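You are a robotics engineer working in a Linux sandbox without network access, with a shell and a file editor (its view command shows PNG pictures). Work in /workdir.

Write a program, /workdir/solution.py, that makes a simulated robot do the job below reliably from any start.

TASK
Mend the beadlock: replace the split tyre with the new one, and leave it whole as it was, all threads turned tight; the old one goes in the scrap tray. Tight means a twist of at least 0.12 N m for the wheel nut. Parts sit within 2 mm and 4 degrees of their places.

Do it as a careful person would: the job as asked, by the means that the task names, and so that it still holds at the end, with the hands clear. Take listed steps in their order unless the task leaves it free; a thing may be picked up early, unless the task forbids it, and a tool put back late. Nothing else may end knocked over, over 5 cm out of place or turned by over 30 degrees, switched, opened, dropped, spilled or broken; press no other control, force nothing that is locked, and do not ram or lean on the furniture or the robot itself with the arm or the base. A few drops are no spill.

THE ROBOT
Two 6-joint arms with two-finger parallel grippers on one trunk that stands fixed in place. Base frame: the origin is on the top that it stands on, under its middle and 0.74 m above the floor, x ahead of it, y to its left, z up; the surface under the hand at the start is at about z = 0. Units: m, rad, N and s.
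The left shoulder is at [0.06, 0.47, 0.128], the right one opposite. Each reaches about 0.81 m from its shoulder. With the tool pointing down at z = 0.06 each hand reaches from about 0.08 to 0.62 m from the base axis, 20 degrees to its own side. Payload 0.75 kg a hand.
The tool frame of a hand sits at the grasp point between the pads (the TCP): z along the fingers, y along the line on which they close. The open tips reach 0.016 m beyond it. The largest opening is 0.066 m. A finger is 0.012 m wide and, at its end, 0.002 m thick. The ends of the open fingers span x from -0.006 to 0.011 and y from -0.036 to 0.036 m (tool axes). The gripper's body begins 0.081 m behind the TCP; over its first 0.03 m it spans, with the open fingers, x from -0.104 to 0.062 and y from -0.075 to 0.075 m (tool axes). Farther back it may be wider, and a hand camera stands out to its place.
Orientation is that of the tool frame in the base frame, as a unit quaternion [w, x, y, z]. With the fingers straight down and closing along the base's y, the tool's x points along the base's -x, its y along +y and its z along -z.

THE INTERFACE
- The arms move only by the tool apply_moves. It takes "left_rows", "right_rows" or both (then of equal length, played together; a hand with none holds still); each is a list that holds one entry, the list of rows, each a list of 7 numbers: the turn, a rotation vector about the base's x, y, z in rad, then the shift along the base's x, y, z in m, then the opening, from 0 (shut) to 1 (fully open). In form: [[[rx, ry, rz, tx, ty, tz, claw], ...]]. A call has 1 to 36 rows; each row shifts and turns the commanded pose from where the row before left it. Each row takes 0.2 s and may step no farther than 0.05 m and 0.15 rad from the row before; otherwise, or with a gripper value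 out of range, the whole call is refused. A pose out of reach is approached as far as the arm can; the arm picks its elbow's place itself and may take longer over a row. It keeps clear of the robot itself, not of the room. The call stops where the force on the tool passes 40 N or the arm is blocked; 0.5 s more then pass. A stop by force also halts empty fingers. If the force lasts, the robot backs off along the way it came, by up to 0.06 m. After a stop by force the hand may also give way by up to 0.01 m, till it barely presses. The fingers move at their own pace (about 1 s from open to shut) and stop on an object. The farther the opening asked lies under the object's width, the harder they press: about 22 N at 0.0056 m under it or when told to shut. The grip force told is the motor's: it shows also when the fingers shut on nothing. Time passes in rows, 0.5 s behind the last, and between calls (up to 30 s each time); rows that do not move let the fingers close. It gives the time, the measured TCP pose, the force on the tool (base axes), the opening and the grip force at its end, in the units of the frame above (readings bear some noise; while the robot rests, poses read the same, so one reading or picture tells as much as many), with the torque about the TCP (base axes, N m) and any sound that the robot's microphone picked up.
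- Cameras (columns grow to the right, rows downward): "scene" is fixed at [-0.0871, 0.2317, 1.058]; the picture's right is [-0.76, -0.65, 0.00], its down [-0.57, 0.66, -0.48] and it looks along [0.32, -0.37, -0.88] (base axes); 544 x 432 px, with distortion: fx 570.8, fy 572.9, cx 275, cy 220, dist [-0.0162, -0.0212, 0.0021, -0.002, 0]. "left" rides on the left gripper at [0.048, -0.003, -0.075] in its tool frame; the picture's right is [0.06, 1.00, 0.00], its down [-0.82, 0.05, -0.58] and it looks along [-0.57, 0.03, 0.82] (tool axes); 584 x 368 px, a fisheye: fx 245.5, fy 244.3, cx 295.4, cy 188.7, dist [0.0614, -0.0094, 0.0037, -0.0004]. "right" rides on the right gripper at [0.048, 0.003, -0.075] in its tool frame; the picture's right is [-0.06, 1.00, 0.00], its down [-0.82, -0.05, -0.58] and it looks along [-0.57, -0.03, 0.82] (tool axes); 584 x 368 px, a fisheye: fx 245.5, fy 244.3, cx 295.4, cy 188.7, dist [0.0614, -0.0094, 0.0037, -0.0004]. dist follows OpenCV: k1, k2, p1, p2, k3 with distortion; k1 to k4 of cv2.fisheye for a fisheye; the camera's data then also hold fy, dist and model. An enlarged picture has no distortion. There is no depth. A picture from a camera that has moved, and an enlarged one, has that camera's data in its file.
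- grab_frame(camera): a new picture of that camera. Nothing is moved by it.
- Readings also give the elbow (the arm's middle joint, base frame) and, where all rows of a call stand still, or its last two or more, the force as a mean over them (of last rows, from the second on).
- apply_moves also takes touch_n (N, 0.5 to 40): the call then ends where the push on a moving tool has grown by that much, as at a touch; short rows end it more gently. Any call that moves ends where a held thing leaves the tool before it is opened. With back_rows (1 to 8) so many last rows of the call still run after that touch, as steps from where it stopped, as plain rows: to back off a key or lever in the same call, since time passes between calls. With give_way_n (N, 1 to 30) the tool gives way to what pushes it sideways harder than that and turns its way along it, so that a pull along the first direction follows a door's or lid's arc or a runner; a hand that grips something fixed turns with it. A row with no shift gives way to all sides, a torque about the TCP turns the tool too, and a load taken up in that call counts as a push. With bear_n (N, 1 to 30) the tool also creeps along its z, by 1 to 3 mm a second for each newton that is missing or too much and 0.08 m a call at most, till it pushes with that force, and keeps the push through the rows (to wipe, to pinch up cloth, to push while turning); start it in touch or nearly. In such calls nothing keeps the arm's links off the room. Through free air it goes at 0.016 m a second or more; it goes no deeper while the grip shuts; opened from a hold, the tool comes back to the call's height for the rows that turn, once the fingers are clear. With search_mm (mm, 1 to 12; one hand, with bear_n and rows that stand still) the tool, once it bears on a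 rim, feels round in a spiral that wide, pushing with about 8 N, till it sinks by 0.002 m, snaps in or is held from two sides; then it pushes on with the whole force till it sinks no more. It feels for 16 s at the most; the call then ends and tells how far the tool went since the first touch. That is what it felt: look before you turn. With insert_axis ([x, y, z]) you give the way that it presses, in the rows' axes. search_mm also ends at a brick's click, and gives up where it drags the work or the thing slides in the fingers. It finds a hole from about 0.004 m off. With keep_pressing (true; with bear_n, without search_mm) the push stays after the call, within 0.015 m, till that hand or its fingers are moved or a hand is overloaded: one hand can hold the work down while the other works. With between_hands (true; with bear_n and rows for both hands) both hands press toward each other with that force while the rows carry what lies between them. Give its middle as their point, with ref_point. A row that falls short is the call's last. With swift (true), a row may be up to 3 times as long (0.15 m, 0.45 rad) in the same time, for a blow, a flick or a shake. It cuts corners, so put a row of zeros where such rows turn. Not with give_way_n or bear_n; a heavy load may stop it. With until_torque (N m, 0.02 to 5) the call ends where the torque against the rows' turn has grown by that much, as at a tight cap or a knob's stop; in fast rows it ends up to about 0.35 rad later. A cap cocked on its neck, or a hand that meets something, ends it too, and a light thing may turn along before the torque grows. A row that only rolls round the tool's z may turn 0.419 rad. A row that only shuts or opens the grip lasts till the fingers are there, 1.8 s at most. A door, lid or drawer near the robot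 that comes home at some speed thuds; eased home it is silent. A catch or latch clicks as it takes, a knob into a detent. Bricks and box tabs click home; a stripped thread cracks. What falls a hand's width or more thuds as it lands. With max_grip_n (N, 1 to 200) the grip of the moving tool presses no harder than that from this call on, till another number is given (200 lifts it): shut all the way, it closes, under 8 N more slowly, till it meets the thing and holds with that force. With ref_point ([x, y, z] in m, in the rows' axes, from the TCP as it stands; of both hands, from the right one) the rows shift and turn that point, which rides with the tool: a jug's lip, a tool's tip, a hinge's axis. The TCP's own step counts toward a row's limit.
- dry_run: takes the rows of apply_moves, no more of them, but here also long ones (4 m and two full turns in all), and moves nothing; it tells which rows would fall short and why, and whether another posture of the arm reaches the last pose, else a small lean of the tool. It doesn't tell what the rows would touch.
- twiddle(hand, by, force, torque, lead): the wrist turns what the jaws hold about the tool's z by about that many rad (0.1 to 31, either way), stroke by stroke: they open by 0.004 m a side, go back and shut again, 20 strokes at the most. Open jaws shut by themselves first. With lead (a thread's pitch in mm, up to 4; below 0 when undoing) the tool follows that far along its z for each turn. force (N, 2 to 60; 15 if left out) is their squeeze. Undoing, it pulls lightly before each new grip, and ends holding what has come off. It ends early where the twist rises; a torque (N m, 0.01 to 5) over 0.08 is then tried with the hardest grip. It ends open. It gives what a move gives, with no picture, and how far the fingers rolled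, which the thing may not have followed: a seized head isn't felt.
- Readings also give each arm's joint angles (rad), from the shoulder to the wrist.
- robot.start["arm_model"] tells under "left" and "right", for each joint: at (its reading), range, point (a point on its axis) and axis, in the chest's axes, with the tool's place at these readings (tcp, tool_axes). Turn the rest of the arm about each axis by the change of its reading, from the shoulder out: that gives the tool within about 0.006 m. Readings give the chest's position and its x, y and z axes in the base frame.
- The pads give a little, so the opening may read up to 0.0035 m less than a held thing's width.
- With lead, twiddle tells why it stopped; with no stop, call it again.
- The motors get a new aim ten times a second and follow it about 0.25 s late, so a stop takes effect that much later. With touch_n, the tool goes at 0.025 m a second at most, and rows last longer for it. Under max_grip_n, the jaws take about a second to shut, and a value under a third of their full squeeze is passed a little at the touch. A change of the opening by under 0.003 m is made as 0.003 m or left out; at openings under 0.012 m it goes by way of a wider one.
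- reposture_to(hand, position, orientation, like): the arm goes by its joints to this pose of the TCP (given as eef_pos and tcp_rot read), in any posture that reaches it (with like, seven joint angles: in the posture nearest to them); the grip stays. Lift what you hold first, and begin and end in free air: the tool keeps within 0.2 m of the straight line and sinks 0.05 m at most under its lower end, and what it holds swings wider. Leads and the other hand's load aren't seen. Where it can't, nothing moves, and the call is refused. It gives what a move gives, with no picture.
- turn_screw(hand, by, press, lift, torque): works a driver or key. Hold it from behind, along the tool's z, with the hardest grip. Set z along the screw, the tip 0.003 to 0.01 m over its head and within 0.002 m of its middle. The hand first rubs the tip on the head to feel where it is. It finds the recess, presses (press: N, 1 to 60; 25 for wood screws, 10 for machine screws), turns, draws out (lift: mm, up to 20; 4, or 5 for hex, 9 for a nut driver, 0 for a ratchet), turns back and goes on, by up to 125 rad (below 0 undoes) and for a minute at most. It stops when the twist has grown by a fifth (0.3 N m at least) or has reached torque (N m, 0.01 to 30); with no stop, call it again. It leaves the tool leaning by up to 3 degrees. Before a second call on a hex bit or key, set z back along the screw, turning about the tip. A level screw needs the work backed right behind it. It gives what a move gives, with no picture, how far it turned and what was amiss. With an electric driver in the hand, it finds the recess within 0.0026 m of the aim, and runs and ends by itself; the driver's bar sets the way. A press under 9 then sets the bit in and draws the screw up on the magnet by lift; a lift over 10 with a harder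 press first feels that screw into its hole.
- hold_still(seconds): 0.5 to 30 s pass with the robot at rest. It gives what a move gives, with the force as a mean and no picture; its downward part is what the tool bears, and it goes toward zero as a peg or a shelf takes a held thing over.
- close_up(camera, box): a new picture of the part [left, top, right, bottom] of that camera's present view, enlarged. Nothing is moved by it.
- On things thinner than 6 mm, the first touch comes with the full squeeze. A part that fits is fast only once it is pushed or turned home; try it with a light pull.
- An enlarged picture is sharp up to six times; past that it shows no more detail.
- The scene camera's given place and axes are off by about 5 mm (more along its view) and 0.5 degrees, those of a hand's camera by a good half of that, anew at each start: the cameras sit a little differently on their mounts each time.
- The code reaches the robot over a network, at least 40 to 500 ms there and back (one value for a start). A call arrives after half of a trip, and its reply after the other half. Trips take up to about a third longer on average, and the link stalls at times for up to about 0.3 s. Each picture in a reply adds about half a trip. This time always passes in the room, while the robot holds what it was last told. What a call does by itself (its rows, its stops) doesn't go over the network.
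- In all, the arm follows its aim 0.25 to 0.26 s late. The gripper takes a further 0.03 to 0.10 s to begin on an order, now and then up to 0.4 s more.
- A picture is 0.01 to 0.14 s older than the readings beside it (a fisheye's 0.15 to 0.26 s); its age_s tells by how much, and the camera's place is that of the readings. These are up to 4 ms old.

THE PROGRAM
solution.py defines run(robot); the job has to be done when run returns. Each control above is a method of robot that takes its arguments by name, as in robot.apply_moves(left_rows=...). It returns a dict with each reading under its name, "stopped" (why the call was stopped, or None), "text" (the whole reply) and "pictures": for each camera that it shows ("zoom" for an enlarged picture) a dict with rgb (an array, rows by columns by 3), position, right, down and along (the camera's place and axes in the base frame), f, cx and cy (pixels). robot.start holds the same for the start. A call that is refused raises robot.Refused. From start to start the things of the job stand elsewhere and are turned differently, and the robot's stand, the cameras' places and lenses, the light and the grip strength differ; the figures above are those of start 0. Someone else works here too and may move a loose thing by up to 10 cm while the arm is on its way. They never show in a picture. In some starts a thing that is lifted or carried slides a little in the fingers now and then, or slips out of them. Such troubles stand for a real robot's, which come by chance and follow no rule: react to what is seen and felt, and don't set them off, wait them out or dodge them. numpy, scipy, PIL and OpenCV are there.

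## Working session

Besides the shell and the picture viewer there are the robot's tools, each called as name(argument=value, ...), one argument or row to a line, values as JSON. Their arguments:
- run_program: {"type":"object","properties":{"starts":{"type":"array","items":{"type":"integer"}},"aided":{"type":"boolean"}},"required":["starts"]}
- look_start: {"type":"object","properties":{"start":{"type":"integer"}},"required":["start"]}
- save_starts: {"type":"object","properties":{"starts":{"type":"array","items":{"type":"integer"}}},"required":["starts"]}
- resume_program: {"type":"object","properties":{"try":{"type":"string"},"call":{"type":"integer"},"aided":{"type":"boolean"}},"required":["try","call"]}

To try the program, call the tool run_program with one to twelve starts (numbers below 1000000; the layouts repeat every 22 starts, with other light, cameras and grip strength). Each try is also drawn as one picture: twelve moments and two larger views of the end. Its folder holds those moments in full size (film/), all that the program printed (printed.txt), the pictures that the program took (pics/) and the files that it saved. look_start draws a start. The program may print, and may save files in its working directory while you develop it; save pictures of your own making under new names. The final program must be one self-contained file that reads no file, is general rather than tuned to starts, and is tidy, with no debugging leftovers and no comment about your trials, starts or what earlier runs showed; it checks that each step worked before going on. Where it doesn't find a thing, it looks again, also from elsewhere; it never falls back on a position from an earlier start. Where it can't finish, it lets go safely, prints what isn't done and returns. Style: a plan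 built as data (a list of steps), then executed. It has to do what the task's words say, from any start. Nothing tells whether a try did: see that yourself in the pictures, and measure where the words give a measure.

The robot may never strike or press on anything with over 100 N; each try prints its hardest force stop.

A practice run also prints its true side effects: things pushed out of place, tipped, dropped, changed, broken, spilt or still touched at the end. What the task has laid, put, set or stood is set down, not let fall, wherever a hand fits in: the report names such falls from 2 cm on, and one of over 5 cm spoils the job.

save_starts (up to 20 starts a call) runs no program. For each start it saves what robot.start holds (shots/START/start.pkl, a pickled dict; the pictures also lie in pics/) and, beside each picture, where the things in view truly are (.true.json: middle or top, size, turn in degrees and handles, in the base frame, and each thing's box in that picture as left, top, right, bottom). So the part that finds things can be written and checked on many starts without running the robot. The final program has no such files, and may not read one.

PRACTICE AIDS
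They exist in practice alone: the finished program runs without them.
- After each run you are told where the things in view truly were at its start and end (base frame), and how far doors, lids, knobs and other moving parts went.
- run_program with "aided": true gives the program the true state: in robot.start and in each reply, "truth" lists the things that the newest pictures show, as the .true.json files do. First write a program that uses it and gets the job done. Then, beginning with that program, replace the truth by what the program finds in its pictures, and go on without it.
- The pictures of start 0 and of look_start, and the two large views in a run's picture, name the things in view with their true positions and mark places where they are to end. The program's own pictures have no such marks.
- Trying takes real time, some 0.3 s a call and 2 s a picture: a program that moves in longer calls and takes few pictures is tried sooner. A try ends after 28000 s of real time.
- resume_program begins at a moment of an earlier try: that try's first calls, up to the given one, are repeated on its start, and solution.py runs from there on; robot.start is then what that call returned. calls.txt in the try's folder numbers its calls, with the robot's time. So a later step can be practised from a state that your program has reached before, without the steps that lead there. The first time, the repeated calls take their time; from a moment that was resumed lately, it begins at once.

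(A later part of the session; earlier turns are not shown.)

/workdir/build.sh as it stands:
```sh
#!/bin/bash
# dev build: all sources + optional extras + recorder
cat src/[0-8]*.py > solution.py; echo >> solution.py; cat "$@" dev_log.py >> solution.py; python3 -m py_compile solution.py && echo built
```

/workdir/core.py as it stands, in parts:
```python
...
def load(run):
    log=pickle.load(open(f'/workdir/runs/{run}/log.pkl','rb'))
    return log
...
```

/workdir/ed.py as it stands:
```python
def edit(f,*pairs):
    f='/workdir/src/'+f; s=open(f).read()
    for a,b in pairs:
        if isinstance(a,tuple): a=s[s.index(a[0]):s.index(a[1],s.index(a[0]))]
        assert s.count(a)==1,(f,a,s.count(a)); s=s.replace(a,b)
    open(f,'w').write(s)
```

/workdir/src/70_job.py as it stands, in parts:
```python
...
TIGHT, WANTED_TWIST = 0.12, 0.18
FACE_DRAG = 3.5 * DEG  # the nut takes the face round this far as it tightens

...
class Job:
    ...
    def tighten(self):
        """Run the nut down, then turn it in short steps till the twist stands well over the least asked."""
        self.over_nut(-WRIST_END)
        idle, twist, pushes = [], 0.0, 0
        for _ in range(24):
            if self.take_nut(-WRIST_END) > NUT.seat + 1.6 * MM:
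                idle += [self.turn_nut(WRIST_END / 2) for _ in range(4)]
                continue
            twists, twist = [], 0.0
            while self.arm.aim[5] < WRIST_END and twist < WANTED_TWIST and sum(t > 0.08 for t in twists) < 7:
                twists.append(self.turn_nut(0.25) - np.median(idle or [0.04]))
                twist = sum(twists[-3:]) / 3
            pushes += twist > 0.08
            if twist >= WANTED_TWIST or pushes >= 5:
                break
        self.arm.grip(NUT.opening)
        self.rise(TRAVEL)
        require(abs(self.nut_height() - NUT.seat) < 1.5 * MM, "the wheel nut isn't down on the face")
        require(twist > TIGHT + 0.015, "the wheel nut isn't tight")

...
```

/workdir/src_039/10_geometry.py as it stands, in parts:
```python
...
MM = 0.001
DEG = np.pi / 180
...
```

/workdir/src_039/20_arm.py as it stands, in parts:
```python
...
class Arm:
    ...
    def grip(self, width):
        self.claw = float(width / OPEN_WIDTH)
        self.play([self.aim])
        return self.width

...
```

```bash
cd /workdir && cat > q5.py <<'EOF'
from core import *
import sys,os
def series(run):
    out={}; step=''; truth=None; width=0
    for nm,kw,r in load(run):
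        if nm in('close_up','grab_frame'): truth=r.get('truth'); 
        if nm=='note' and kw['tag']=='pic': width=kw['width']
        if nm=='note' and kw['tag']=='step': step=kw['title']
        if nm=='note' and kw['tag']=='fit' and kw['thing']=='wheel nut' and truth:
            t=[x for x in truth if x['name']=='wheel nut' and 'centre' in x]
            if t and t[0]['centre'][2]>0.09 and t[0]['centre'][2]<0.1025: out.setdefault(step,[]).append((t[0]['yaw'],kw['fit'][2,3]/MM,t[0]['centre'][2]/MM,t[0]['foot_top_z'][0]/MM,t[0]['foot_top_z'][1]/MM,width/MM))
    return out
def phase(rows):
    """height (foot, mm) as a + yaw*1.25/360 mod 1.25: bounds on a from the rounded truths"""
    best=[]
    for a in np.arange(0,1.25,0.01):
        bad=0
        for yaw,h,c,f,t,w in rows:
            if h>94.3: continue
            z=a+yaw*1.25/360; z+=1.25*round((h-z)/1.25)
            bad+=(abs(z-f)>0.5)+(abs(z+14.5-t)>0.5)+(abs(z+7.25-c)>0.5)
        best.append((bad,a))
    m=min(best)[0]; A=np.array([a for b,a in best if b==m]); a=np.angle(np.exp(2j*np.pi*A/1.25).mean())*1.25/2/np.pi
    return a,len(A)*0.01,m
for run in sys.argv[1:]:
    s=series(run); line=run
    for step,rows in s.items():
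        if len(rows)>5 and ('unscrew' in step or 'tight' in step):
            a,span,m=phase(rows); zs=[]
            for yaw,h,*_ in rows:
                z=a+yaw*1.25/360; z+=1.25*round((h-z)/1.25); zs.append(z)
            line+=' | %s phase %.2f span %.2f bad %d lowest %.2f (fit %.2f) fit-true %.2f'%(step[:7],a,span,m,min(zs),rows[np.argmin(zs)][1],np.median([r[1]-z for r,z in zip(rows,zs) if r[1]<94.3]))
    print(line)
EOF
python3 q5.py 043_start146 046_start146 $(ls runs | grep "^042\|^039")
```

```text
043_start146 | turn th phase -0.03 span 0.03 bad 14 lowest 86.72 (fit 87.27) fit-true 0.47
046_start146 | tight phase -0.13 span 0.06 bad 0 lowest 87.04 (fit 87.21) fit-true 0.53
039_start101 | unscrew phase -0.14 span 0.08 bad 0 lowest 87.04 (fit 87.59) fit-true 0.20 | turn th phase -0.16 span 0.01 bad 4 lowest 86.87 (fit 87.39) fit-true 0.58
039_start102 | unscrew phase -0.09 span 0.02 bad 0 lowest 87.09 (fit 87.71) fit-true 0.07 | turn th phase -0.06 span 0.02 bad 4 lowest 86.88 (fit 87.45) fit-true 0.59
039_start103 | unscrew phase -0.15 span 0.07 bad 0 lowest 87.04 (fit 87.61) fit-true 0.13 | turn th phase 0.29 span 0.25 bad 6 lowest 87.12 (fit 87.30) fit-true 0.38
039_start104 | unscrew phase -0.14 span 0.08 bad 0 lowest 87.04 (fit 87.44) fit-true 0.08 | turn th phase -0.21 span 0.04 bad 2 lowest 86.82 (fit 87.26) fit-true 0.55
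039_start105 | unscrew phase -0.13 span 0.11 bad 0 lowest 87.06 (fit 87.59) fit-true 0.14 | turn th phase 0.30 span 0.25 bad 6 lowest 87.13 (fit 87.16) fit-true 0.40
039_start106 | unscrew phase -0.08 span 0.01 bad 0 lowest 87.11 (fit 87.72) fit-true 0.25 | turn th phase -0.06 span 0.01 bad 4 lowest 87.44 (fit 88.06) fit-true 0.56
039_start107 | unscrew phase -0.14 span 0.08 bad 0 lowest 87.04 (fit 87.51) fit-true 0.24 | turn th phase -0.20 span 0.02 bad 4 lowest 86.84 (fit 87.37) fit-true 0.55
039_start108 | unscrew phase -0.15 span 0.06 bad 0 lowest 87.03 (fit 87.51) fit-true 0.20 | turn th phase 0.31 span 0.25 bad 7 lowest 87.13 (fit 87.51) fit-true 0.30
039_start109 | unscrew phase -0.15 span 0.07 bad 2 lowest 87.04 (fit 87.54) fit-true 0.37 | turn th phase -0.06 span 0.04 bad 6 lowest 86.97 (fit 87.46) fit-true 0.54
039_start110 | unscrew phase -0.14 span 0.08 bad 0 lowest 87.04 (fit 87.54) fit-true 0.16 | turn th phase 0.33 span 0.25 bad 6 lowest 87.13 (fit 87.08) fit-true 0.32
039_start111 | unscrew phase -0.14 span 0.08 bad 0 lowest 87.04 (fit 87.58) fit-true 0.26 | turn th phase 0.13 span 0.17 bad 7 lowest 87.10 (fit 87.41) fit-true 0.41
039_start112 | unscrew phase -0.08 span 0.04 bad 5 lowest 87.10 (fit 87.48) fit-true 0.22 | turn th phase 0.40 span 0.27 bad 6 lowest 87.11 (fit 87.41) fit-true 0.38
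042_start132 | unscrew phase -0.12 span 0.03 bad 0 lowest 87.07 (fit 87.68) fit-true 0.15 | turn th phase 0.05 span 0.28 bad 7 lowest 87.11 (fit 87.44) fit-true 0.45
042_start133 | unscrew phase -0.10 span 0.09 bad 0 lowest 87.09 (fit 87.66) fit-true 0.25 | turn th phase 0.28 span 0.25 bad 6 lowest 87.12 (fit 87.61) fit-true 0.46
042_start134 | unscrew phase -0.14 span 0.09 bad 2 lowest 87.05 (fit 87.53) fit-true 0.27 | turn th phase -0.13 span 0.02 bad 3 lowest 86.86 (fit 87.31) fit-true 0.58
042_start138 | unscrew phase -0.15 span 0.06 bad 0 lowest 87.03 (fit 87.52) fit-true 0.26 | turn th phase -0.19 span 0.04 bad 2 lowest 86.79 (fit 87.01) fit-true 0.54
042_start145 | unscrew phase -0.14 span 0.07 bad 0 lowest 87.05 (fit 87.64) fit-true 0.28 | turn th phase -0.13 span 0.03 bad 4 lowest 86.95 (fit 87.35) fit-true 0.57
042_start146 | unscrew phase -0.14 span 0.09 bad 0 lowest 87.05 (fit 87.60) fit-true 0.04 | turn th phase 0.10 span 0.37 bad 7 lowest 87.04 (fit 87.21) fit-true 0.46
042_start147 | unscrew phase -0.14 span 0.08 bad 1 lowest 87.04 (fit 87.28) fit-true 0.28 | turn th phase 0.29 span 0.24 bad 6 lowest 87.13 (fit 87.64) fit-true 0.49
042_start148 | unscrew phase -0.14 span 0.08 bad 0 lowest 87.04 (fit 87.60) fit-true 0.18 | turn th phase 0.51 span 0.25 bad 7 lowest 87.12 (fit 87.46) fit-true 0.49
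042_start149 | unscrew phase -0.11 span 0.08 bad 0 lowest 87.07 (fit 87.66) fit-true 0.19 | turn th phase 0.27 span 0.25 bad 6 lowest 87.12 (fit 87.42) fit-true 0.38
042_start150 | unscrew phase -0.13 span 0.11 bad 0 lowest 87.06 (fit 87.52) fit-true 0.20 | turn th phase -0.00 span 0.08 bad 6 lowest 86.94 (fit 86.97) fit-true 0.57
042_start152 | unscrew phase -0.14 span 0.08 bad 0 lowest 87.04 (fit 87.55) fit-true 0.26 | turn th phase -0.11 span 0.05 bad 4 lowest 86.86 (fit 87.31) fit-true 0.58
042_start172 | unscrew phase -0.13 span 0.11 bad 2 lowest 87.06 (fit 87.61) fit-true 0.34 | turn th phase 0.38 span 0.26 bad 6 lowest 87.12 (fit 87.25) fit-true 0.45
```

```bash
cd /workdir && cat > q6.py <<'EOF'
import sys; A=sys.argv[1:]; sys.argv=sys.argv[:1]
from q5 import *
for run in A:
    for step,rows in series(run).items():
        if len(rows)>5 and ('unscrew' in step or 'tight' in step):
            seen=[]; 
            for r in rows:
                if r[5]>35 and (not seen or seen[-1][0]!=r[0]): seen.append(r)
            print(run,step[:7],' '.join('%d:%.1f(%d,%d,%d)'%r[:5] for r in seen[:13]))
EOF
python3 q6.py 046_start146 042_start146 043_start146 042_start148 042_start138 042_start145
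```

```text
046_start146 tight -103:95.0(101,94,109) -41:93.9(101,93,108) 26:93.0(100,92,107) 91:91.9(99,91,106) 155:90.9(98,90,105) -143:89.9(97,89,104) -81:88.9(96,88,102) -15:87.8(95,86,101) -95:87.2(94,86,101)
042_start146 unscrew -90:87.6(94,86,101) -152:88.1(95,88,102) 146:89.1(96,89,104) 79:90.2(97,90,105) 14:91.2(98,91,106) -54:92.3(99,92,107) -121:93.3(100,93,108) 172:94.3(101,94,109)
042_start146 turn th -92:95.1(101,94,109) -30:94.2(101,93,108) 32:93.1(100,92,107) 94:92.1(99,91,106) 159:91.1(98,90,105) -135:90.1(97,89,104) -67:89.1(96,88,102) -2:88.2(95,86,101) -161:87.2(94,86,101)
043_start146 turn th -92:95.0(101,94,109) -30:94.2(101,93,108) 32:93.1(100,92,107) 95:92.1(99,91,106) 158:91.1(98,90,105) -138:90.1(97,89,104) -72:89.1(96,88,102) -10:88.1(95,86,101) 169:87.5(94,85,101) 155:87.2(94,85,101) 150:87.1(94,85,101) 146:87.2(94,85,101) 144:87.3(94,85,101)
042_start148 unscrew -90:87.6(94,86,101) -154:88.2(95,88,102) 140:89.3(96,89,104) 74:90.2(97,90,105) 10:91.3(98,91,106) -53:92.4(99,92,107) -114:93.4(100,93,108) -179:94.4(101,94,109) 110:94.8(101,94,109) 57:95.0(101,94,109)
042_start148 turn th 164:94.9(101,94,109) -133:94.3(101,93,108) -70:93.2(100,92,107) -5:92.2(99,91,106) 63:91.2(98,90,105) 129:90.2(97,89,104) -161:89.2(96,88,102) -95:88.2(95,86,101) 104:87.5(94,86,101)
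042_start138 unscrew -90:87.5(94,86,101) -153:88.3(95,88,102) 143:89.4(96,89,104) 78:90.4(97,90,105) 15:91.4(98,91,106) -46:92.4(99,92,107) -109:93.4(100,93,108) -175:94.5(101,94,109)
042_start138 turn th -76:95.0(101,94,109) -14:94.0(101,93,108) 47:93.0(100,92,107) 111:92.0(99,91,106) 174:90.9(98,90,105) -122:90.0(97,89,104) -59:88.9(96,88,102) 1:87.9(95,86,101) -149:87.0(94,86,101)
042_start145 unscrew -90:87.6(94,86,101) -154:88.3(95,88,102) 143:89.4(96,89,104) 82:90.4(97,90,105) 19:91.4(98,91,106) -46:92.5(99,92,107) -113:93.5(100,93,108) 180:94.5(101,94,109)
042_start145 turn th -76:95.2(101,94,109) -12:94.2(101,93,108) 51:93.1(100,92,107) 116:92.2(99,91,106) 177:91.0(98,90,105) -118:90.0(97,89,104) -53:89.0(96,88,102) 14:88.0(95,86,101) -122:87.3(94,86,101)
```

```bash
cd /workdir && python3 - <<'EOF'
from core import *
import collections,re,os
c=collections.Counter(); w={}
for run in sorted(os.listdir('runs')):
    if run[:3]>='028' and os.path.exists(f'runs/{run}/log.pkl') and os.path.getsize(f'runs/{run}/log.pkl'):
        for nm,kw,r in load(run):
            if nm not in('note','start','dry_run'):
                for l in r.get('text','').split('\n'):
                    if not l.startswith(('left_','right_','time','chest','right joints')): k=re.sub(r'[-0-9.]+','#',l)[:110]; c[k]+=1; w[k]=run
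for k,v in c.most_common(25): print(v,k,w[k])
EOF
```

```text
Traceback (most recent call last):
  File "<stdin>", line 6, in <module>
  File "/workdir/core.py", line 5, in load
    log=pickle.load(open(f'/workdir/runs/{run}/log.pkl','rb'))
EOFError: Ran out of input
```

```bash
cd /workdir && python3 - <<'EOF'
from core import *
import collections,re,os
c=collections.Counter(); w={}
for run in sorted(os.listdir('runs')):
    if run[:3]>='028':
        try: log=load(run)
        except Exception: continue
        for nm,kw,r in log:
            if nm not in('note','start','dry_run'):
                for l in r.get('text','').split('\n'):
                    if not l.startswith(('left_','right_','time','chest','right joints')): k=re.sub(r'[-0-9.]+','#',l)[:110]; c[k]+=1; w[k]=run
for k,v in c.most_common(25): print(v,k,w[k])
EOF
```

```text
5069 # times; it has an f, cx and cy of its own 046_start146
512 taken 042_start172
232 stops so far: #, the hardest at # N 043_start146
35 right hand out of reach, approached as far as the arm can: row # (row #: joint # at its end (# is at the shoul 030_start21
15 right hand out of reach, approached as far as the arm can: row # (row #: the arm would meet the robot's body;  031_start42
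11 hardest press of base, trunk or arm so far: # N 030_start21
8 stopped in row # (right hand): the force on the tool passed its limit at # N (the readings are from after the  043_start146
6 right hand out of reach, approached as far as the arm can: row # (row #: joint #, # at its end (# is at the sh 030_start21
5 the right forearm leant on something, up to # N 030_start21
4 the right upper arm leant on something, up to # N 030_start21
3 stopped in row # (right hand): the held thing left the tool; the commanded pose is now the measured one 043_start146
2 the right wrist leant on something, up to # N 037_start21
1 right hand out of reach, approached as far as the arm can: row # (row #: the arm is stretched; short by # m an 030_start21
1 stopped in row # (right hand): the arm was blocked (upper arm on something outside); the commanded pose is now 030_start21
1 stopped in row # (right hand): the arm was blocked; the commanded pose is now the measured one 030_start21
1 heard: thud 036_start21
```

```bash
cd /workdir && python3 - <<'EOF'
from ed import edit
edit('70_job.py',
('''FACE_DRAG = 3.5 * DEG''','''FACE_DRAG = 6 * DEG'''),
('''        """Run the nut down, then turn it in short steps till the twist stands well over the least asked."""
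''','''        """Run the nut down, then turn it in short steps till the twist stands well over the least asked.

        Side loads build up along a stroke and add to the reading, so it counts only right after a new grip.
        """
'''),
('''            if twist >= WANTED_TWIST or pushes >= 5:''','''            if (twist >= WANTED_TWIST and len(twists) <= 3) or pushes >= 5:'''))
EOF
./build.sh
```

```text
built
```

run_program(
  starts=[201,202,203,204,205,206,207,208,209,210,211,147],
  aided=true,
)

```text
start 201: the program ran to its end; ended at 1012 s after 476 calls; force stops 0; side effects: none; picture: runs/047_start201/film.png
truly, at the start (base frame, m): new tyre middle [0.395, -0.335, 0.013], turned -3.0 degrees; bead ring middle [0.347, -0.15, 0.069], turned -90.0 degrees; spoked wheel face middle [0.347, -0.15, 0.08], turned -90.0 degrees; wheel nut middle [0.347, -0.15, 0.094], turned -90.0 degrees; split tyre middle [0.347, -0.15, 0.052], turned -90.0 degrees; scrap tray top [0.253, -0.02, 0.004], turned -74.0 degrees; white plug middle [0.339, 0.429, 0.005], turned -90.0 degrees; wiring chart middle [0.606, 0.48, 0.133], turned -90.0 degrees; blue plug middle [0.339, 0.371, 0.006], turned -90.0 degrees; blue plug middle [0.339, 0.319, 0.006], turned -90.0 degrees; blue lead middle [0.242, 0.345, 0.003]; red plug middle [0.339, 0.261, 0.006], turned -90.0 degrees; wheel leaflet middle [0.581, -0.169, 0.133], turned -89.0 degrees; red plug middle [0.339, 0.209, 0.006], turned -90.0 degrees; red lead middle [0.242, 0.235, 0.003]; scrap tray middle [0.253, -0.02, 0.015], turned -74.0 degrees
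truly, at the end (base frame, m): new tyre middle [0.347, -0.149, 0.052], turned -5.0 degrees; bead ring middle [0.347, -0.15, 0.069], turned -94.0 degrees; spoked wheel face middle [0.348, -0.15, 0.08], turned -89.0 degrees; wheel nut middle [0.347, -0.15, 0.094], turned 136.0 degrees; split tyre middle [0.253, -0.02, 0.017], turned -90.0 degrees; scrap tray top [0.253, -0.02, 0.004], turned -74.0 degrees; white plug middle [0.339, 0.429, 0.005], turned -90.0 degrees; wiring chart middle [0.606, 0.48, 0.133], turned -90.0 degrees; blue plug middle [0.339, 0.371, 0.006], turned -90.0 degrees; blue plug middle [0.339, 0.319, 0.006], turned -90.0 degrees; blue lead middle [0.242, 0.345, 0.003]; red plug middle [0.339, 0.261, 0.006], turned -90.0 degrees; scrap tray middle [0.253, -0.02, 0.015], turned -74.0 degrees; red plug middle [0.339, 0.209, 0.006], turned -90.0 degrees; red lead middle [0.242, 0.235, 0.003]
The beadlock is mended.
cpu 21 s

start 202: the program ran to its end; ended at 817 s after 454 calls; force stops 0; side effects: none; picture: runs/047_start202/film.png
truly, at the start (base frame, m): new tyre middle [0.137, -0.279, 0.013], turned 42.0 degrees; bead ring middle [0.247, -0.35, 0.069], turned -90.0 degrees; spoked wheel face middle [0.247, -0.35, 0.08], turned -90.0 degrees; wheel nut middle [0.247, -0.35, 0.094], turned -90.0 degrees; split tyre middle [0.247, -0.35, 0.052], turned -90.0 degrees; scrap tray top [0.279, -0.127, 0.004], turned -112.0 degrees; wheel leaflet middle [0.45, -0.448, 0.133], turned -94.0 degrees; wiring chart middle [0.506, 0.28, 0.133], turned -90.0 degrees; scrap tray middle [0.279, -0.127, 0.015], turned -112.0 degrees; white plug middle [0.239, 0.229, 0.005], turned -90.0 degrees; blue plug middle [0.239,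 0.171, 0.006], turned -90.0 degrees
truly, at the end (base frame, m): new tyre middle [0.248, -0.35, 0.052], turned 26.0 degrees; bead ring middle [0.247, -0.35, 0.069], turned -93.0 degrees; spoked wheel face middle [0.248, -0.35, 0.08], turned -87.0 degrees; wheel nut middle [0.247, -0.35, 0.094], turned -168.0 degrees; split tyre middle [0.279, -0.126, 0.017], turned -105.0 degrees; scrap tray top [0.279, -0.127, 0.004], turned -112.0 degrees; scrap tray middle [0.279, -0.127, 0.015], turned -112.0 degrees; wiring chart middle [0.506, 0.28, 0.133], turned -90.0 degrees; red plug middle [0.239, 0.009, 0.006], turned -90.0 degrees; red lead middle [0.142, 0.035, 0.003]; red plug middle [0.239, 0.061, 0.006], turned -90.0 degrees; white plug middle [0.239, 0.229, 0.005], turned -90.0 degrees; blue plug middle [0.239, 0.119, 0.006], turned -90.0 degrees; blue plug middle [0.239, 0.171, 0.006], turned -90.0 degrees; blue lead middle [0.142, 0.145, 0.003]
set the face aside: the wheel face isn't in the fingers as it was taken
The beadlock is mended.
cpu 20 s

start 203: the program ran to its end; ended at 856 s after 461 calls; force stops 0; side effects: none; picture: runs/047_start203/film.png
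truly, at the start (base frame, m): new tyre middle [0.315, -0.347, 0.013], turned 38.0 degrees; bead ring middle [0.247, -0.2, 0.069], turned -90.0 degrees; spoked wheel face middle [0.247, -0.2, 0.08], turned -90.0 degrees; wheel nut middle [0.247, -0.2, 0.094], turned -90.0 degrees; split tyre middle [0.247, -0.2, 0.052], turned -90.0 degrees; scrap tray top [0.311, -0.06, 0.004], turned -119.0 degrees; wiring chart middle [0.506, 0.43, 0.133], turned -90.0 degrees; white plug middle [0.239, 0.379, 0.005], turned -90.0 degrees; blue plug middle [0.239, 0.321, 0.006], turned -90.0 degrees; wheel leaflet middle [0.513, -0.249, 0.133], turned -88.0 degrees; blue plug middle [0.239, 0.269, 0.006], turned -90.0 degrees; blue lead middle [0.142, 0.295, 0.003]; red plug middle [0.239, 0.211, 0.006], turned -90.0 degrees
truly, at the end (base frame, m): new tyre middle [0.248, -0.199, 0.052], turned 37.0 degrees; bead ring middle [0.247, -0.199, 0.069], turned -91.0 degrees; spoked wheel face middle [0.247, -0.199, 0.08], turned -87.0 degrees; wheel nut middle [0.247, -0.2, 0.094], turned -137.0 degrees; split tyre middle [0.312, -0.059, 0.017], turned -89.0 degrees; scrap tray top [0.311, -0.06, 0.004], turned -119.0 degrees; wiring chart middle [0.506, 0.43, 0.133], turned -90.0 degrees; white plug middle [0.239, 0.379, 0.005], turned -90.0 degrees; blue plug middle [0.239, 0.321, 0.006], turned -90.0 degrees; scrap tray middle [0.311, -0.06, 0.015], turned -119.0 degrees; blue plug middle [0.239, 0.269, 0.006], turned -90.0 degrees; blue lead middle [0.142, 0.295, 0.003]; red plug middle [0.239, 0.211, 0.006], turned -90.0 degrees; wheel leaflet middle [0.513, -0.249, 0.133], turned -88.0 degrees
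The beadlock is mended.
cpu 19 s

start 204: the program ran to its end; ended at 831 s after 469 calls; force stops 0; side effects: none; picture: runs/047_start204/film.png
truly, at the start (base frame, m): new tyre middle [0.173, -0.377, 0.013], turned -80.0 degrees; bead ring middle [0.247, -0.25, 0.069], turned -90.0 degrees; spoked wheel face middle [0.247, -0.25, 0.08], turned -90.0 degrees; wheel nut middle [0.247, -0.25, 0.094], turned -90.0 degrees; split tyre middle [0.247, -0.25, 0.052], turned -90.0 degrees; scrap tray top [0.236, -0.077, 0.004], turned -116.0 degrees; wheel leaflet middle [0.457, -0.357, 0.133], turned -82.0 degrees; wiring chart middle [0.506, 0.38, 0.133], turned -90.0 degrees; white plug middle [0.239, 0.329, 0.005], turned -90.0 degrees; blue plug middle [0.239, 0.271, 0.006], turned -90.0 degrees; blue plug middle [0.239, 0.219, 0.006], turned -90.0 degrees; blue lead middle [0.142, 0.245, 0.003]; red plug middle [0.239, 0.161, 0.006], turned -90.0 degrees
truly, at the end (base frame, m): new tyre middle [0.248, -0.25, 0.052], turned -111.0 degrees; bead ring middle [0.247, -0.25, 0.069], turned -92.0 degrees; spoked wheel face middle [0.247, -0.25, 0.08], turned -88.0 degrees; wheel nut middle [0.247, -0.25, 0.094], turned -178.0 degrees; split tyre middle [0.237, -0.076, 0.017], turned -89.0 degrees; scrap tray top [0.236, -0.077, 0.004], turned -116.0 degrees; wiring chart middle [0.506, 0.38, 0.133], turned -90.0 degrees; white plug middle [0.239, 0.329, 0.005], turned -90.0 degrees; scrap tray middle [0.236, -0.077, 0.015], turned -116.0 degrees; blue plug middle [0.239, 0.271, 0.006], turned -90.0 degrees; blue plug middle [0.239, 0.219, 0.006], turned -90.0 degrees; wheel leaflet middle [0.457, -0.357, 0.133], turned -82.0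 degrees; blue lead middle [0.142, 0.245, 0.003]; red plug middle [0.239, 0.161, 0.006], turned -90.0 degrees; red plug middle [0.239, 0.109, 0.006], turned -90.0 degrees; red lead middle [0.142, 0.135, 0.003]
The beadlock is mended.
cpu 19 s

start 205: the program ran to its end; ended at 880 s after 478 calls; force stops 0; side effects: none; picture: runs/047_start205/film.png
truly, at the start (base frame, m): new tyre middle [0.126, -0.258, 0.013], turned -153.0 degrees; bead ring middle [0.247, -0.2, 0.069], turned -90.0 degrees; spoked wheel face middle [0.247, -0.2, 0.08], turned -90.0 degrees; wheel nut middle [0.247, -0.2, 0.094], turned -90.0 degrees; split tyre middle [0.247, -0.2, 0.052], turned -90.0 degrees; scrap tray top [0.189, 0.011, 0.004], turned -88.0 degrees; wiring chart middle [0.506, 0.43, 0.133], turned -90.0 degrees; white plug middle [0.239, 0.379, 0.005], turned -90.0 degrees; blue plug middle [0.239, 0.321, 0.006], turned -90.0 degrees; blue plug middle [0.239, 0.269, 0.006], turned -90.0 degrees; wheel leaflet middle [0.475, -0.312, 0.133], turned -85.0 degrees; blue lead middle [0.142, 0.295, 0.003]; red plug middle [0.239, 0.211, 0.006], turned -90.0 degrees; red plug middle [0.239, 0.159, 0.006], turned -90.0 degrees
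truly, at the end (base frame, m): new tyre middle [0.247, -0.2, 0.052], turned -162.0 degrees; bead ring middle [0.247, -0.201, 0.069], turned -91.0 degrees; spoked wheel face middle [0.248, -0.2, 0.08], turned -88.0 degrees; wheel nut middle [0.247, -0.2, 0.094], turned -146.0 degrees; split tyre middle [0.189, 0.011, 0.017], turned -90.0 degrees; scrap tray top [0.189, 0.011, 0.004], turned -88.0 degrees; wiring chart middle [0.506, 0.43, 0.133], turned -90.0 degrees; white plug middle [0.239, 0.379, 0.005], turned -90.0 degrees; blue plug middle [0.239, 0.321, 0.006], turned -90.0 degrees; scrap tray middle [0.189, 0.011, 0.015], turned -88.0 degrees; blue plug middle [0.239, 0.269, 0.006], turned -90.0 degrees; blue lead middle [0.142, 0.295, 0.003]; red plug middle [0.239, 0.211, 0.006], turned -90.0 degrees; wheel leaflet middle [0.475, -0.312, 0.133], turned -85.0 degrees
The beadlock is mended.
cpu 20 s

start 206: the program ran to its end; ended at 809 s after 461 calls; force stops 0; side effects: none; picture: runs/047_start206/film.png
truly, at the start (base frame, m): new tyre middle [0.298, -0.266, 0.013], turned -75.0 degrees; bead ring middle [0.197, -0.25, 0.069], turned -90.0 degrees; spoked wheel face middle [0.197, -0.25, 0.08], turned -90.0 degrees; wheel nut middle [0.197, -0.25, 0.094], turned -90.0 degrees; split tyre middle [0.197, -0.25, 0.052], turned -90.0 degrees; scrap tray top [0.27, -0.045, 0.004], turned -84.0 degrees; wiring chart middle [0.456, 0.38, 0.133], turned -90.0 degrees; wheel leaflet middle [0.46, -0.248, 0.133], turned -89.0 degrees; white plug middle [0.189, 0.329, 0.005], turned -90.0 degrees; blue plug middle [0.189, 0.271, 0.006], turned -90.0 degrees; blue plug middle [0.189, 0.219, 0.006], turned -90.0 degrees;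 blue lead middle [0.092, 0.245, 0.003]
truly, at the end (base frame, m): new tyre middle [0.197, -0.249, 0.052], turned 14.0 degrees; bead ring middle [0.197, -0.25, 0.069], turned -92.0 degrees; spoked wheel face middle [0.197, -0.25, 0.08], turned -88.0 degrees; wheel nut middle [0.197, -0.25, 0.094], turned -147.0 degrees; split tyre middle [0.272, -0.045, 0.017], turned -90.0 degrees; scrap tray top [0.27, -0.045, 0.004], turned -84.0 degrees; wiring chart middle [0.456, 0.38, 0.133], turned -90.0 degrees; scrap tray middle [0.27, -0.045, 0.015], turned -84.0 degrees; white plug middle [0.189, 0.329, 0.005], turned -90.0 degrees; wheel leaflet middle [0.46, -0.248, 0.133], turned -89.0 degrees; blue plug middle [0.189, 0.271, 0.006], turned -90.0 degrees; blue plug middle [0.189, 0.219, 0.006], turned -90.0 degrees; red plug middle [0.189, 0.109, 0.006], turned -90.0 degrees; red lead middle [0.092, 0.135, 0.003]; blue lead middle [0.092, 0.245, 0.003]
The beadlock is mended.
cpu 19 s

start 207: the program ran to its end; ended at 827 s after 463 calls; force stops 0; side effects: none; picture: runs/047_start207/film.png
truly, at the start (base frame, m): new tyre middle [0.237, -0.319, 0.013], turned -6.0 degrees; bead ring middle [0.247, -0.2, 0.069], turned -90.0 degrees; spoked wheel face middle [0.247, -0.2, 0.08], turned -90.0 degrees; wheel nut middle [0.247, -0.2, 0.094], turned -90.0 degrees; split tyre middle [0.247, -0.2, 0.052], turned -90.0 degrees; scrap tray top [0.26, -0.029, 0.004], turned -97.0 degrees; wiring chart middle [0.506, 0.43, 0.133], turned -90.0 degrees; wheel leaflet middle [0.468, -0.297, 0.133], turned -89.0 degrees; white plug middle [0.239, 0.379, 0.005], turned -90.0 degrees; blue plug middle [0.239, 0.321, 0.006], turned -90.0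 degrees; blue plug middle [0.239, 0.269, 0.006], turned -90.0 degrees; red plug middle [0.239, 0.211, 0.006], turned -90.0 degrees; blue lead middle [0.142, 0.295, 0.003]; red plug middle [0.239, 0.159, 0.006], turned -90.0 degrees
truly, at the end (base frame, m): new tyre middle [0.247, -0.199, 0.052], turned -6.0 degrees; bead ring middle [0.247, -0.199, 0.069], turned -89.0 degrees; spoked wheel face middle [0.247, -0.199, 0.08], turned -87.0 degrees; wheel nut middle [0.247, -0.2, 0.094], turned -141.0 degrees; split tyre middle [0.261, -0.029, 0.017], turned -90.0 degrees; scrap tray top [0.26, -0.029, 0.004], turned -97.0 degrees; wiring chart middle [0.506, 0.43, 0.133], turned -90.0 degrees; white plug middle [0.239, 0.379, 0.005], turned -90.0 degrees; blue plug middle [0.239, 0.321, 0.006], turned -90.0 degrees; scrap tray middle [0.26, -0.029, 0.015], turned -97.0 degrees; blue plug middle [0.239, 0.269, 0.006], turned -90.0 degrees; wheel leaflet middle [0.468, -0.297, 0.133], turned -89.0 degrees; red plug middle [0.239, 0.211, 0.006], turned -90.0 degrees; blue lead middle [0.142, 0.295, 0.003]; red plug middle [0.239, 0.159, 0.006], turned -90.0 degrees
The beadlock is mended.
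cpu 19 s

start 208: the program ran to its end; ended at 849 s after 444 calls; force stops 0; side effects: none; picture: runs/047_start208/film.png
truly, at the start (base frame, m): new tyre middle [0.244, -0.313, 0.013], turned 40.0 degrees; bead ring middle [0.247, -0.2, 0.069], turned -90.0 degrees; spoked wheel face middle [0.247, -0.2, 0.08], turned -90.0 degrees; wheel nut middle [0.247, -0.2, 0.094], turned -90.0 degrees; split tyre middle [0.247, -0.2, 0.052], turned -90.0 degrees; scrap tray top [0.209, -0.028, 0.004], turned -101.0 degrees; wiring chart middle [0.506, 0.43, 0.133], turned -90.0 degrees; white plug middle [0.239, 0.379, 0.005], turned -90.0 degrees; wheel leaflet middle [0.434, -0.193, 0.133], turned -92.0 degrees; blue plug middle [0.239, 0.321, 0.006], turned -90.0 degrees; blue plug middle [0.239, 0.269, 0.006], turned -90.0 degrees; red plug middle [0.239, 0.211, 0.006], turned -90.0 degrees; blue lead middle [0.142, 0.295, 0.003]; red plug middle [0.239, 0.159, 0.006], turned -90.0 degrees
truly, at the end (base frame, m): new tyre middle [0.248, -0.2, 0.052], turned 39.0 degrees; bead ring middle [0.247, -0.199, 0.069], turned -92.0 degrees; spoked wheel face middle [0.248, -0.2, 0.08], turned -87.0 degrees; wheel nut middle [0.247, -0.2, 0.094], turned -173.0 degrees; split tyre middle [0.209, -0.026, 0.017], turned -104.0 degrees; scrap tray top [0.209, -0.027, 0.004], turned -101.0 degrees; wiring chart middle [0.506, 0.43, 0.133], turned -90.0 degrees; white plug middle [0.239, 0.379, 0.005], turned -90.0 degrees; scrap tray middle [0.209, -0.027, 0.015], turned -101.0 degrees; blue plug middle [0.239, 0.321, 0.006], turned -90.0 degrees; wheel leaflet middle [0.434, -0.193, 0.133], turned -92.0 degrees; blue plug middle [0.239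, 0.269, 0.006], turned -90.0 degrees; red plug middle [0.239, 0.211, 0.006], turned -90.0 degrees; blue lead middle [0.142, 0.295, 0.003]; red plug middle [0.239, 0.159, 0.006], turned -90.0 degrees
The beadlock is mended.
cpu 19 s

start 209: the program ran to its end; ended at 967 s after 477 calls; force stops 0; side effects: none; picture: runs/047_start209/film.png
truly, at the start (base frame, m): new tyre middle [0.25, -0.26, 0.013], turned -92.0 degrees; bead ring middle [0.347, -0.3, 0.069], turned -90.0 degrees; spoked wheel face middle [0.347, -0.3, 0.08], turned -90.0 degrees; wheel nut middle [0.347, -0.3, 0.094], turned -90.0 degrees; split tyre middle [0.347, -0.3, 0.052], turned -90.0 degrees; scrap tray top [0.289, -0.118, 0.004], turned -80.0 degrees; white plug middle [0.339, 0.279, 0.005], turned -90.0 degrees; blue plug middle [0.339, 0.221, 0.006], turned -90.0 degrees; wiring chart middle [0.606, 0.33, 0.133], turned -90.0 degrees; scrap tray middle [0.289, -0.118, 0.015], turned -80.0 degrees; wheel leaflet middle [0.545, -0.202, 0.133], turned -84.0 degrees; blue lead middle [0.242, 0.195, 0.003]; blue plug middle [0.339, 0.169, 0.006], turned -90.0 degrees
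truly, at the end (base frame, m): new tyre middle [0.347, -0.299, 0.052], turned -153.0 degrees; bead ring middle [0.347, -0.3, 0.069], turned -93.0 degrees; spoked wheel face middle [0.348, -0.3, 0.08], turned -87.0 degrees; wheel nut middle [0.347, -0.3, 0.094], turned -123.0 degrees; split tyre middle [0.29, -0.118, 0.017], turned -89.0 degrees; scrap tray top [0.289, -0.118, 0.004], turned -80.0 degrees; scrap tray middle [0.289, -0.118, 0.015], turned -80.0 degrees; white plug middle [0.339, 0.279, 0.005], turned -90.0 degrees; blue plug middle [0.339, 0.221, 0.006], turned -90.0 degrees; wiring chart middle [0.606, 0.33, 0.133], turned -90.0 degrees; red lead middle [0.242, 0.085, 0.003]; blue lead middle [0.242, 0.195, 0.003]; red plug middle [0.339, 0.059, 0.006], turned -90.0 degrees; blue plug middle [0.339, 0.169, 0.006], turned -90.0 degrees
The beadlock is mended.
cpu 21 s

start 210: the program ran to its end; ended at 855 s after 470 calls; force stops 0; side effects: none; picture: runs/047_start210/film.png
truly, at the start (base frame, m): new tyre middle [0.229, -0.116, 0.013], turned 167.0 degrees; bead ring middle [0.247, -0.2, 0.069], turned -90.0 degrees; spoked wheel face middle [0.247, -0.2, 0.08], turned -90.0 degrees; wheel nut middle [0.247, -0.2, 0.094], turned -90.0 degrees; split tyre middle [0.247, -0.2, 0.052], turned -90.0 degrees; scrap tray top [0.166, 0.0, 0.004], turned -95.0 degrees; wiring chart middle [0.506, 0.43, 0.133], turned -90.0 degrees; wheel leaflet middle [0.432, -0.24, 0.133], turned -88.0 degrees; white plug middle [0.239, 0.379, 0.005], turned -90.0 degrees; blue plug middle [0.239, 0.321, 0.006], turned -90.0 degrees; blue plug middle [0.239, 0.269, 0.006], turned -90.0 degrees; red plug middle [0.239, 0.211, 0.006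], turned -90.0 degrees; blue lead middle [0.142, 0.295, 0.003]; red plug middle [0.239, 0.159, 0.006], turned -90.0 degrees
truly, at the end (base frame, m): new tyre middle [0.248, -0.2, 0.052], turned -149.0 degrees; bead ring middle [0.247, -0.199, 0.069], turned -97.0 degrees; spoked wheel face middle [0.247, -0.201, 0.08], turned -89.0 degrees; wheel nut middle [0.247, -0.2, 0.094], turned -174.0 degrees; split tyre middle [0.165, -0.001, 0.017], turned -90.0 degrees; scrap tray top [0.166, 0.0, 0.004], turned -95.0 degrees; wiring chart middle [0.506, 0.43, 0.133], turned -90.0 degrees; white plug middle [0.239, 0.379, 0.005], turned -90.0 degrees; blue plug middle [0.239, 0.321, 0.006], turned -90.0 degrees; scrap tray middle [0.166, 0.0, 0.015], turned -95.0 degrees; blue plug middle [0.239, 0.269, 0.006], turned -90.0 degrees; wheel leaflet middle [0.432, -0.24, 0.133], turned -88.0 degrees; red plug middle [0.239, 0.211, 0.006], turned -90.0 degrees; blue lead middle [0.142, 0.295, 0.003]; red plug middle [0.239, 0.159, 0.006], turned -90.0 degrees
The beadlock is mended.
cpu 19 s

start 211: the program ran to its end; ended at 819 s after 474 calls; force stops 0; side effects: none; picture: runs/047_start211/film.png
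truly, at the start (base frame, m): new tyre middle [0.333, -0.334, 0.013], turned -164.0 degrees; bead ring middle [0.347, -0.2, 0.069], turned -90.0 degrees; spoked wheel face middle [0.347, -0.2, 0.08], turned -90.0 degrees; wheel nut middle [0.347, -0.2, 0.094], turned -90.0 degrees; split tyre middle [0.347, -0.2, 0.052], turned -90.0 degrees; scrap tray top [0.339, -0.039, 0.004], turned -96.0 degrees; wiring chart middle [0.606, 0.43, 0.133], turned -90.0 degrees; white plug middle [0.339, 0.379, 0.005], turned -90.0 degrees; blue plug middle [0.339, 0.321, 0.006], turned -90.0 degrees; blue plug middle [0.339, 0.269, 0.006], turned -90.0 degrees; blue lead middle [0.242, 0.295, 0.003]; wheel leaflet middle [0.576, -0.163, 0.133], turned -78.0 degrees; red plug middle [0.339, 0.211, 0.006], turned -90.0 degrees; red plug middle [0.339, 0.159, 0.006], turned -90.0 degrees; red lead middle [0.242, 0.185, 0.003]; scrap tray middle [0.339, -0.039, 0.015], turned -96.0 degrees
truly, at the end (base frame, m): new tyre middle [0.347, -0.199, 0.052], turned -165.0 degrees; bead ring middle [0.347, -0.2, 0.069], turned -92.0 degrees; spoked wheel face middle [0.347, -0.2, 0.08], turned -87.0 degrees; wheel nut middle [0.347, -0.2, 0.094], turned -137.0 degrees; split tyre middle [0.339, -0.036, 0.017], turned -90.0 degrees; scrap tray top [0.339, -0.039, 0.004], turned -96.0 degrees; wiring chart middle [0.606, 0.43, 0.133], turned -90.0 degrees; white plug middle [0.339, 0.379, 0.005], turned -90.0 degrees; blue plug middle [0.339, 0.321, 0.006], turned -90.0 degrees; blue plug middle [0.339, 0.269, 0.006], turned -90.0 degrees; blue lead middle [0.242, 0.295, 0.003]; red plug middle [0.339, 0.211, 0.006], turned -90.0 degrees; scrap tray middle [0.339, -0.039, 0.015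], turned -96.0 degrees; red plug middle [0.339, 0.159, 0.006], turned -90.0 degrees; red lead middle [0.242, 0.185, 0.003]
The beadlock is mended.
cpu 22 s

start 147: the program ran to its end; ended at 1079 s after 497 calls; force stops 0; side effects: none; picture: runs/047_start147/film.png
truly, at the start (base frame, m): new tyre middle [0.209, -0.178, 0.013], turned -12.0 degrees; bead ring middle [0.347, -0.2, 0.069], turned -90.0 degrees; spoked wheel face middle [0.347, -0.2, 0.08], turned -90.0 degrees; wheel nut middle [0.347, -0.2, 0.094], turned -90.0 degrees; split tyre middle [0.347, -0.2, 0.052], turned -90.0 degrees; scrap tray top [0.319, -0.037, 0.004], turned -58.0 degrees; white plug middle [0.339, 0.379, 0.005], turned -90.0 degrees; blue plug middle [0.339, 0.321, 0.006], turned -90.0 degrees; blue lead middle [0.242, 0.295, 0.003]; blue plug middle [0.339, 0.269, 0.006], turned -90.0 degrees; wiring chart middle [0.606, 0.43, 0.133], turned -90.0 degrees; red plug middle [0.339, 0.211, 0.006], turned -90.0 degrees; scrap tray middle [0.319, -0.037, 0.015], turned -58.0 degrees; red lead middle [0.242, 0.185, 0.003]; red plug middle [0.339, 0.159, 0.006], turned -90.0 degrees
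truly, at the end (base frame, m): new tyre middle [0.348, -0.2, 0.052], turned -13.0 degrees; bead ring middle [0.348, -0.2, 0.069], turned -88.0 degrees; spoked wheel face middle [0.348, -0.2, 0.08], turned -89.0 degrees; wheel nut middle [0.347, -0.2, 0.094], turned -147.0 degrees; split tyre middle [0.319, -0.036, 0.017], turned -87.0 degrees; scrap tray top [0.319, -0.037, 0.004], turned -58.0 degrees; white plug middle [0.339, 0.379, 0.005], turned -90.0 degrees; blue plug middle [0.339, 0.321, 0.006], turned -90.0 degrees; blue lead middle [0.242, 0.295, 0.003]; blue plug middle [0.339, 0.269, 0.006], turned -90.0 degrees; scrap tray middle [0.319, -0.037, 0.015], turned -58.0 degrees; wiring chart middle [0.606, 0.43, 0.133], turned -90.0 degrees; red plug middle [0.339, 0.211, 0.006], turned -90.0 degrees; red lead middle [0.242, 0.185, 0.003]; red plug middle [0.339, 0.159, 0.006], turned -90.0 degrees
put on the bead ring: the bead ring isn't between the fingers
The beadlock is mended.
cpu 23 s
```

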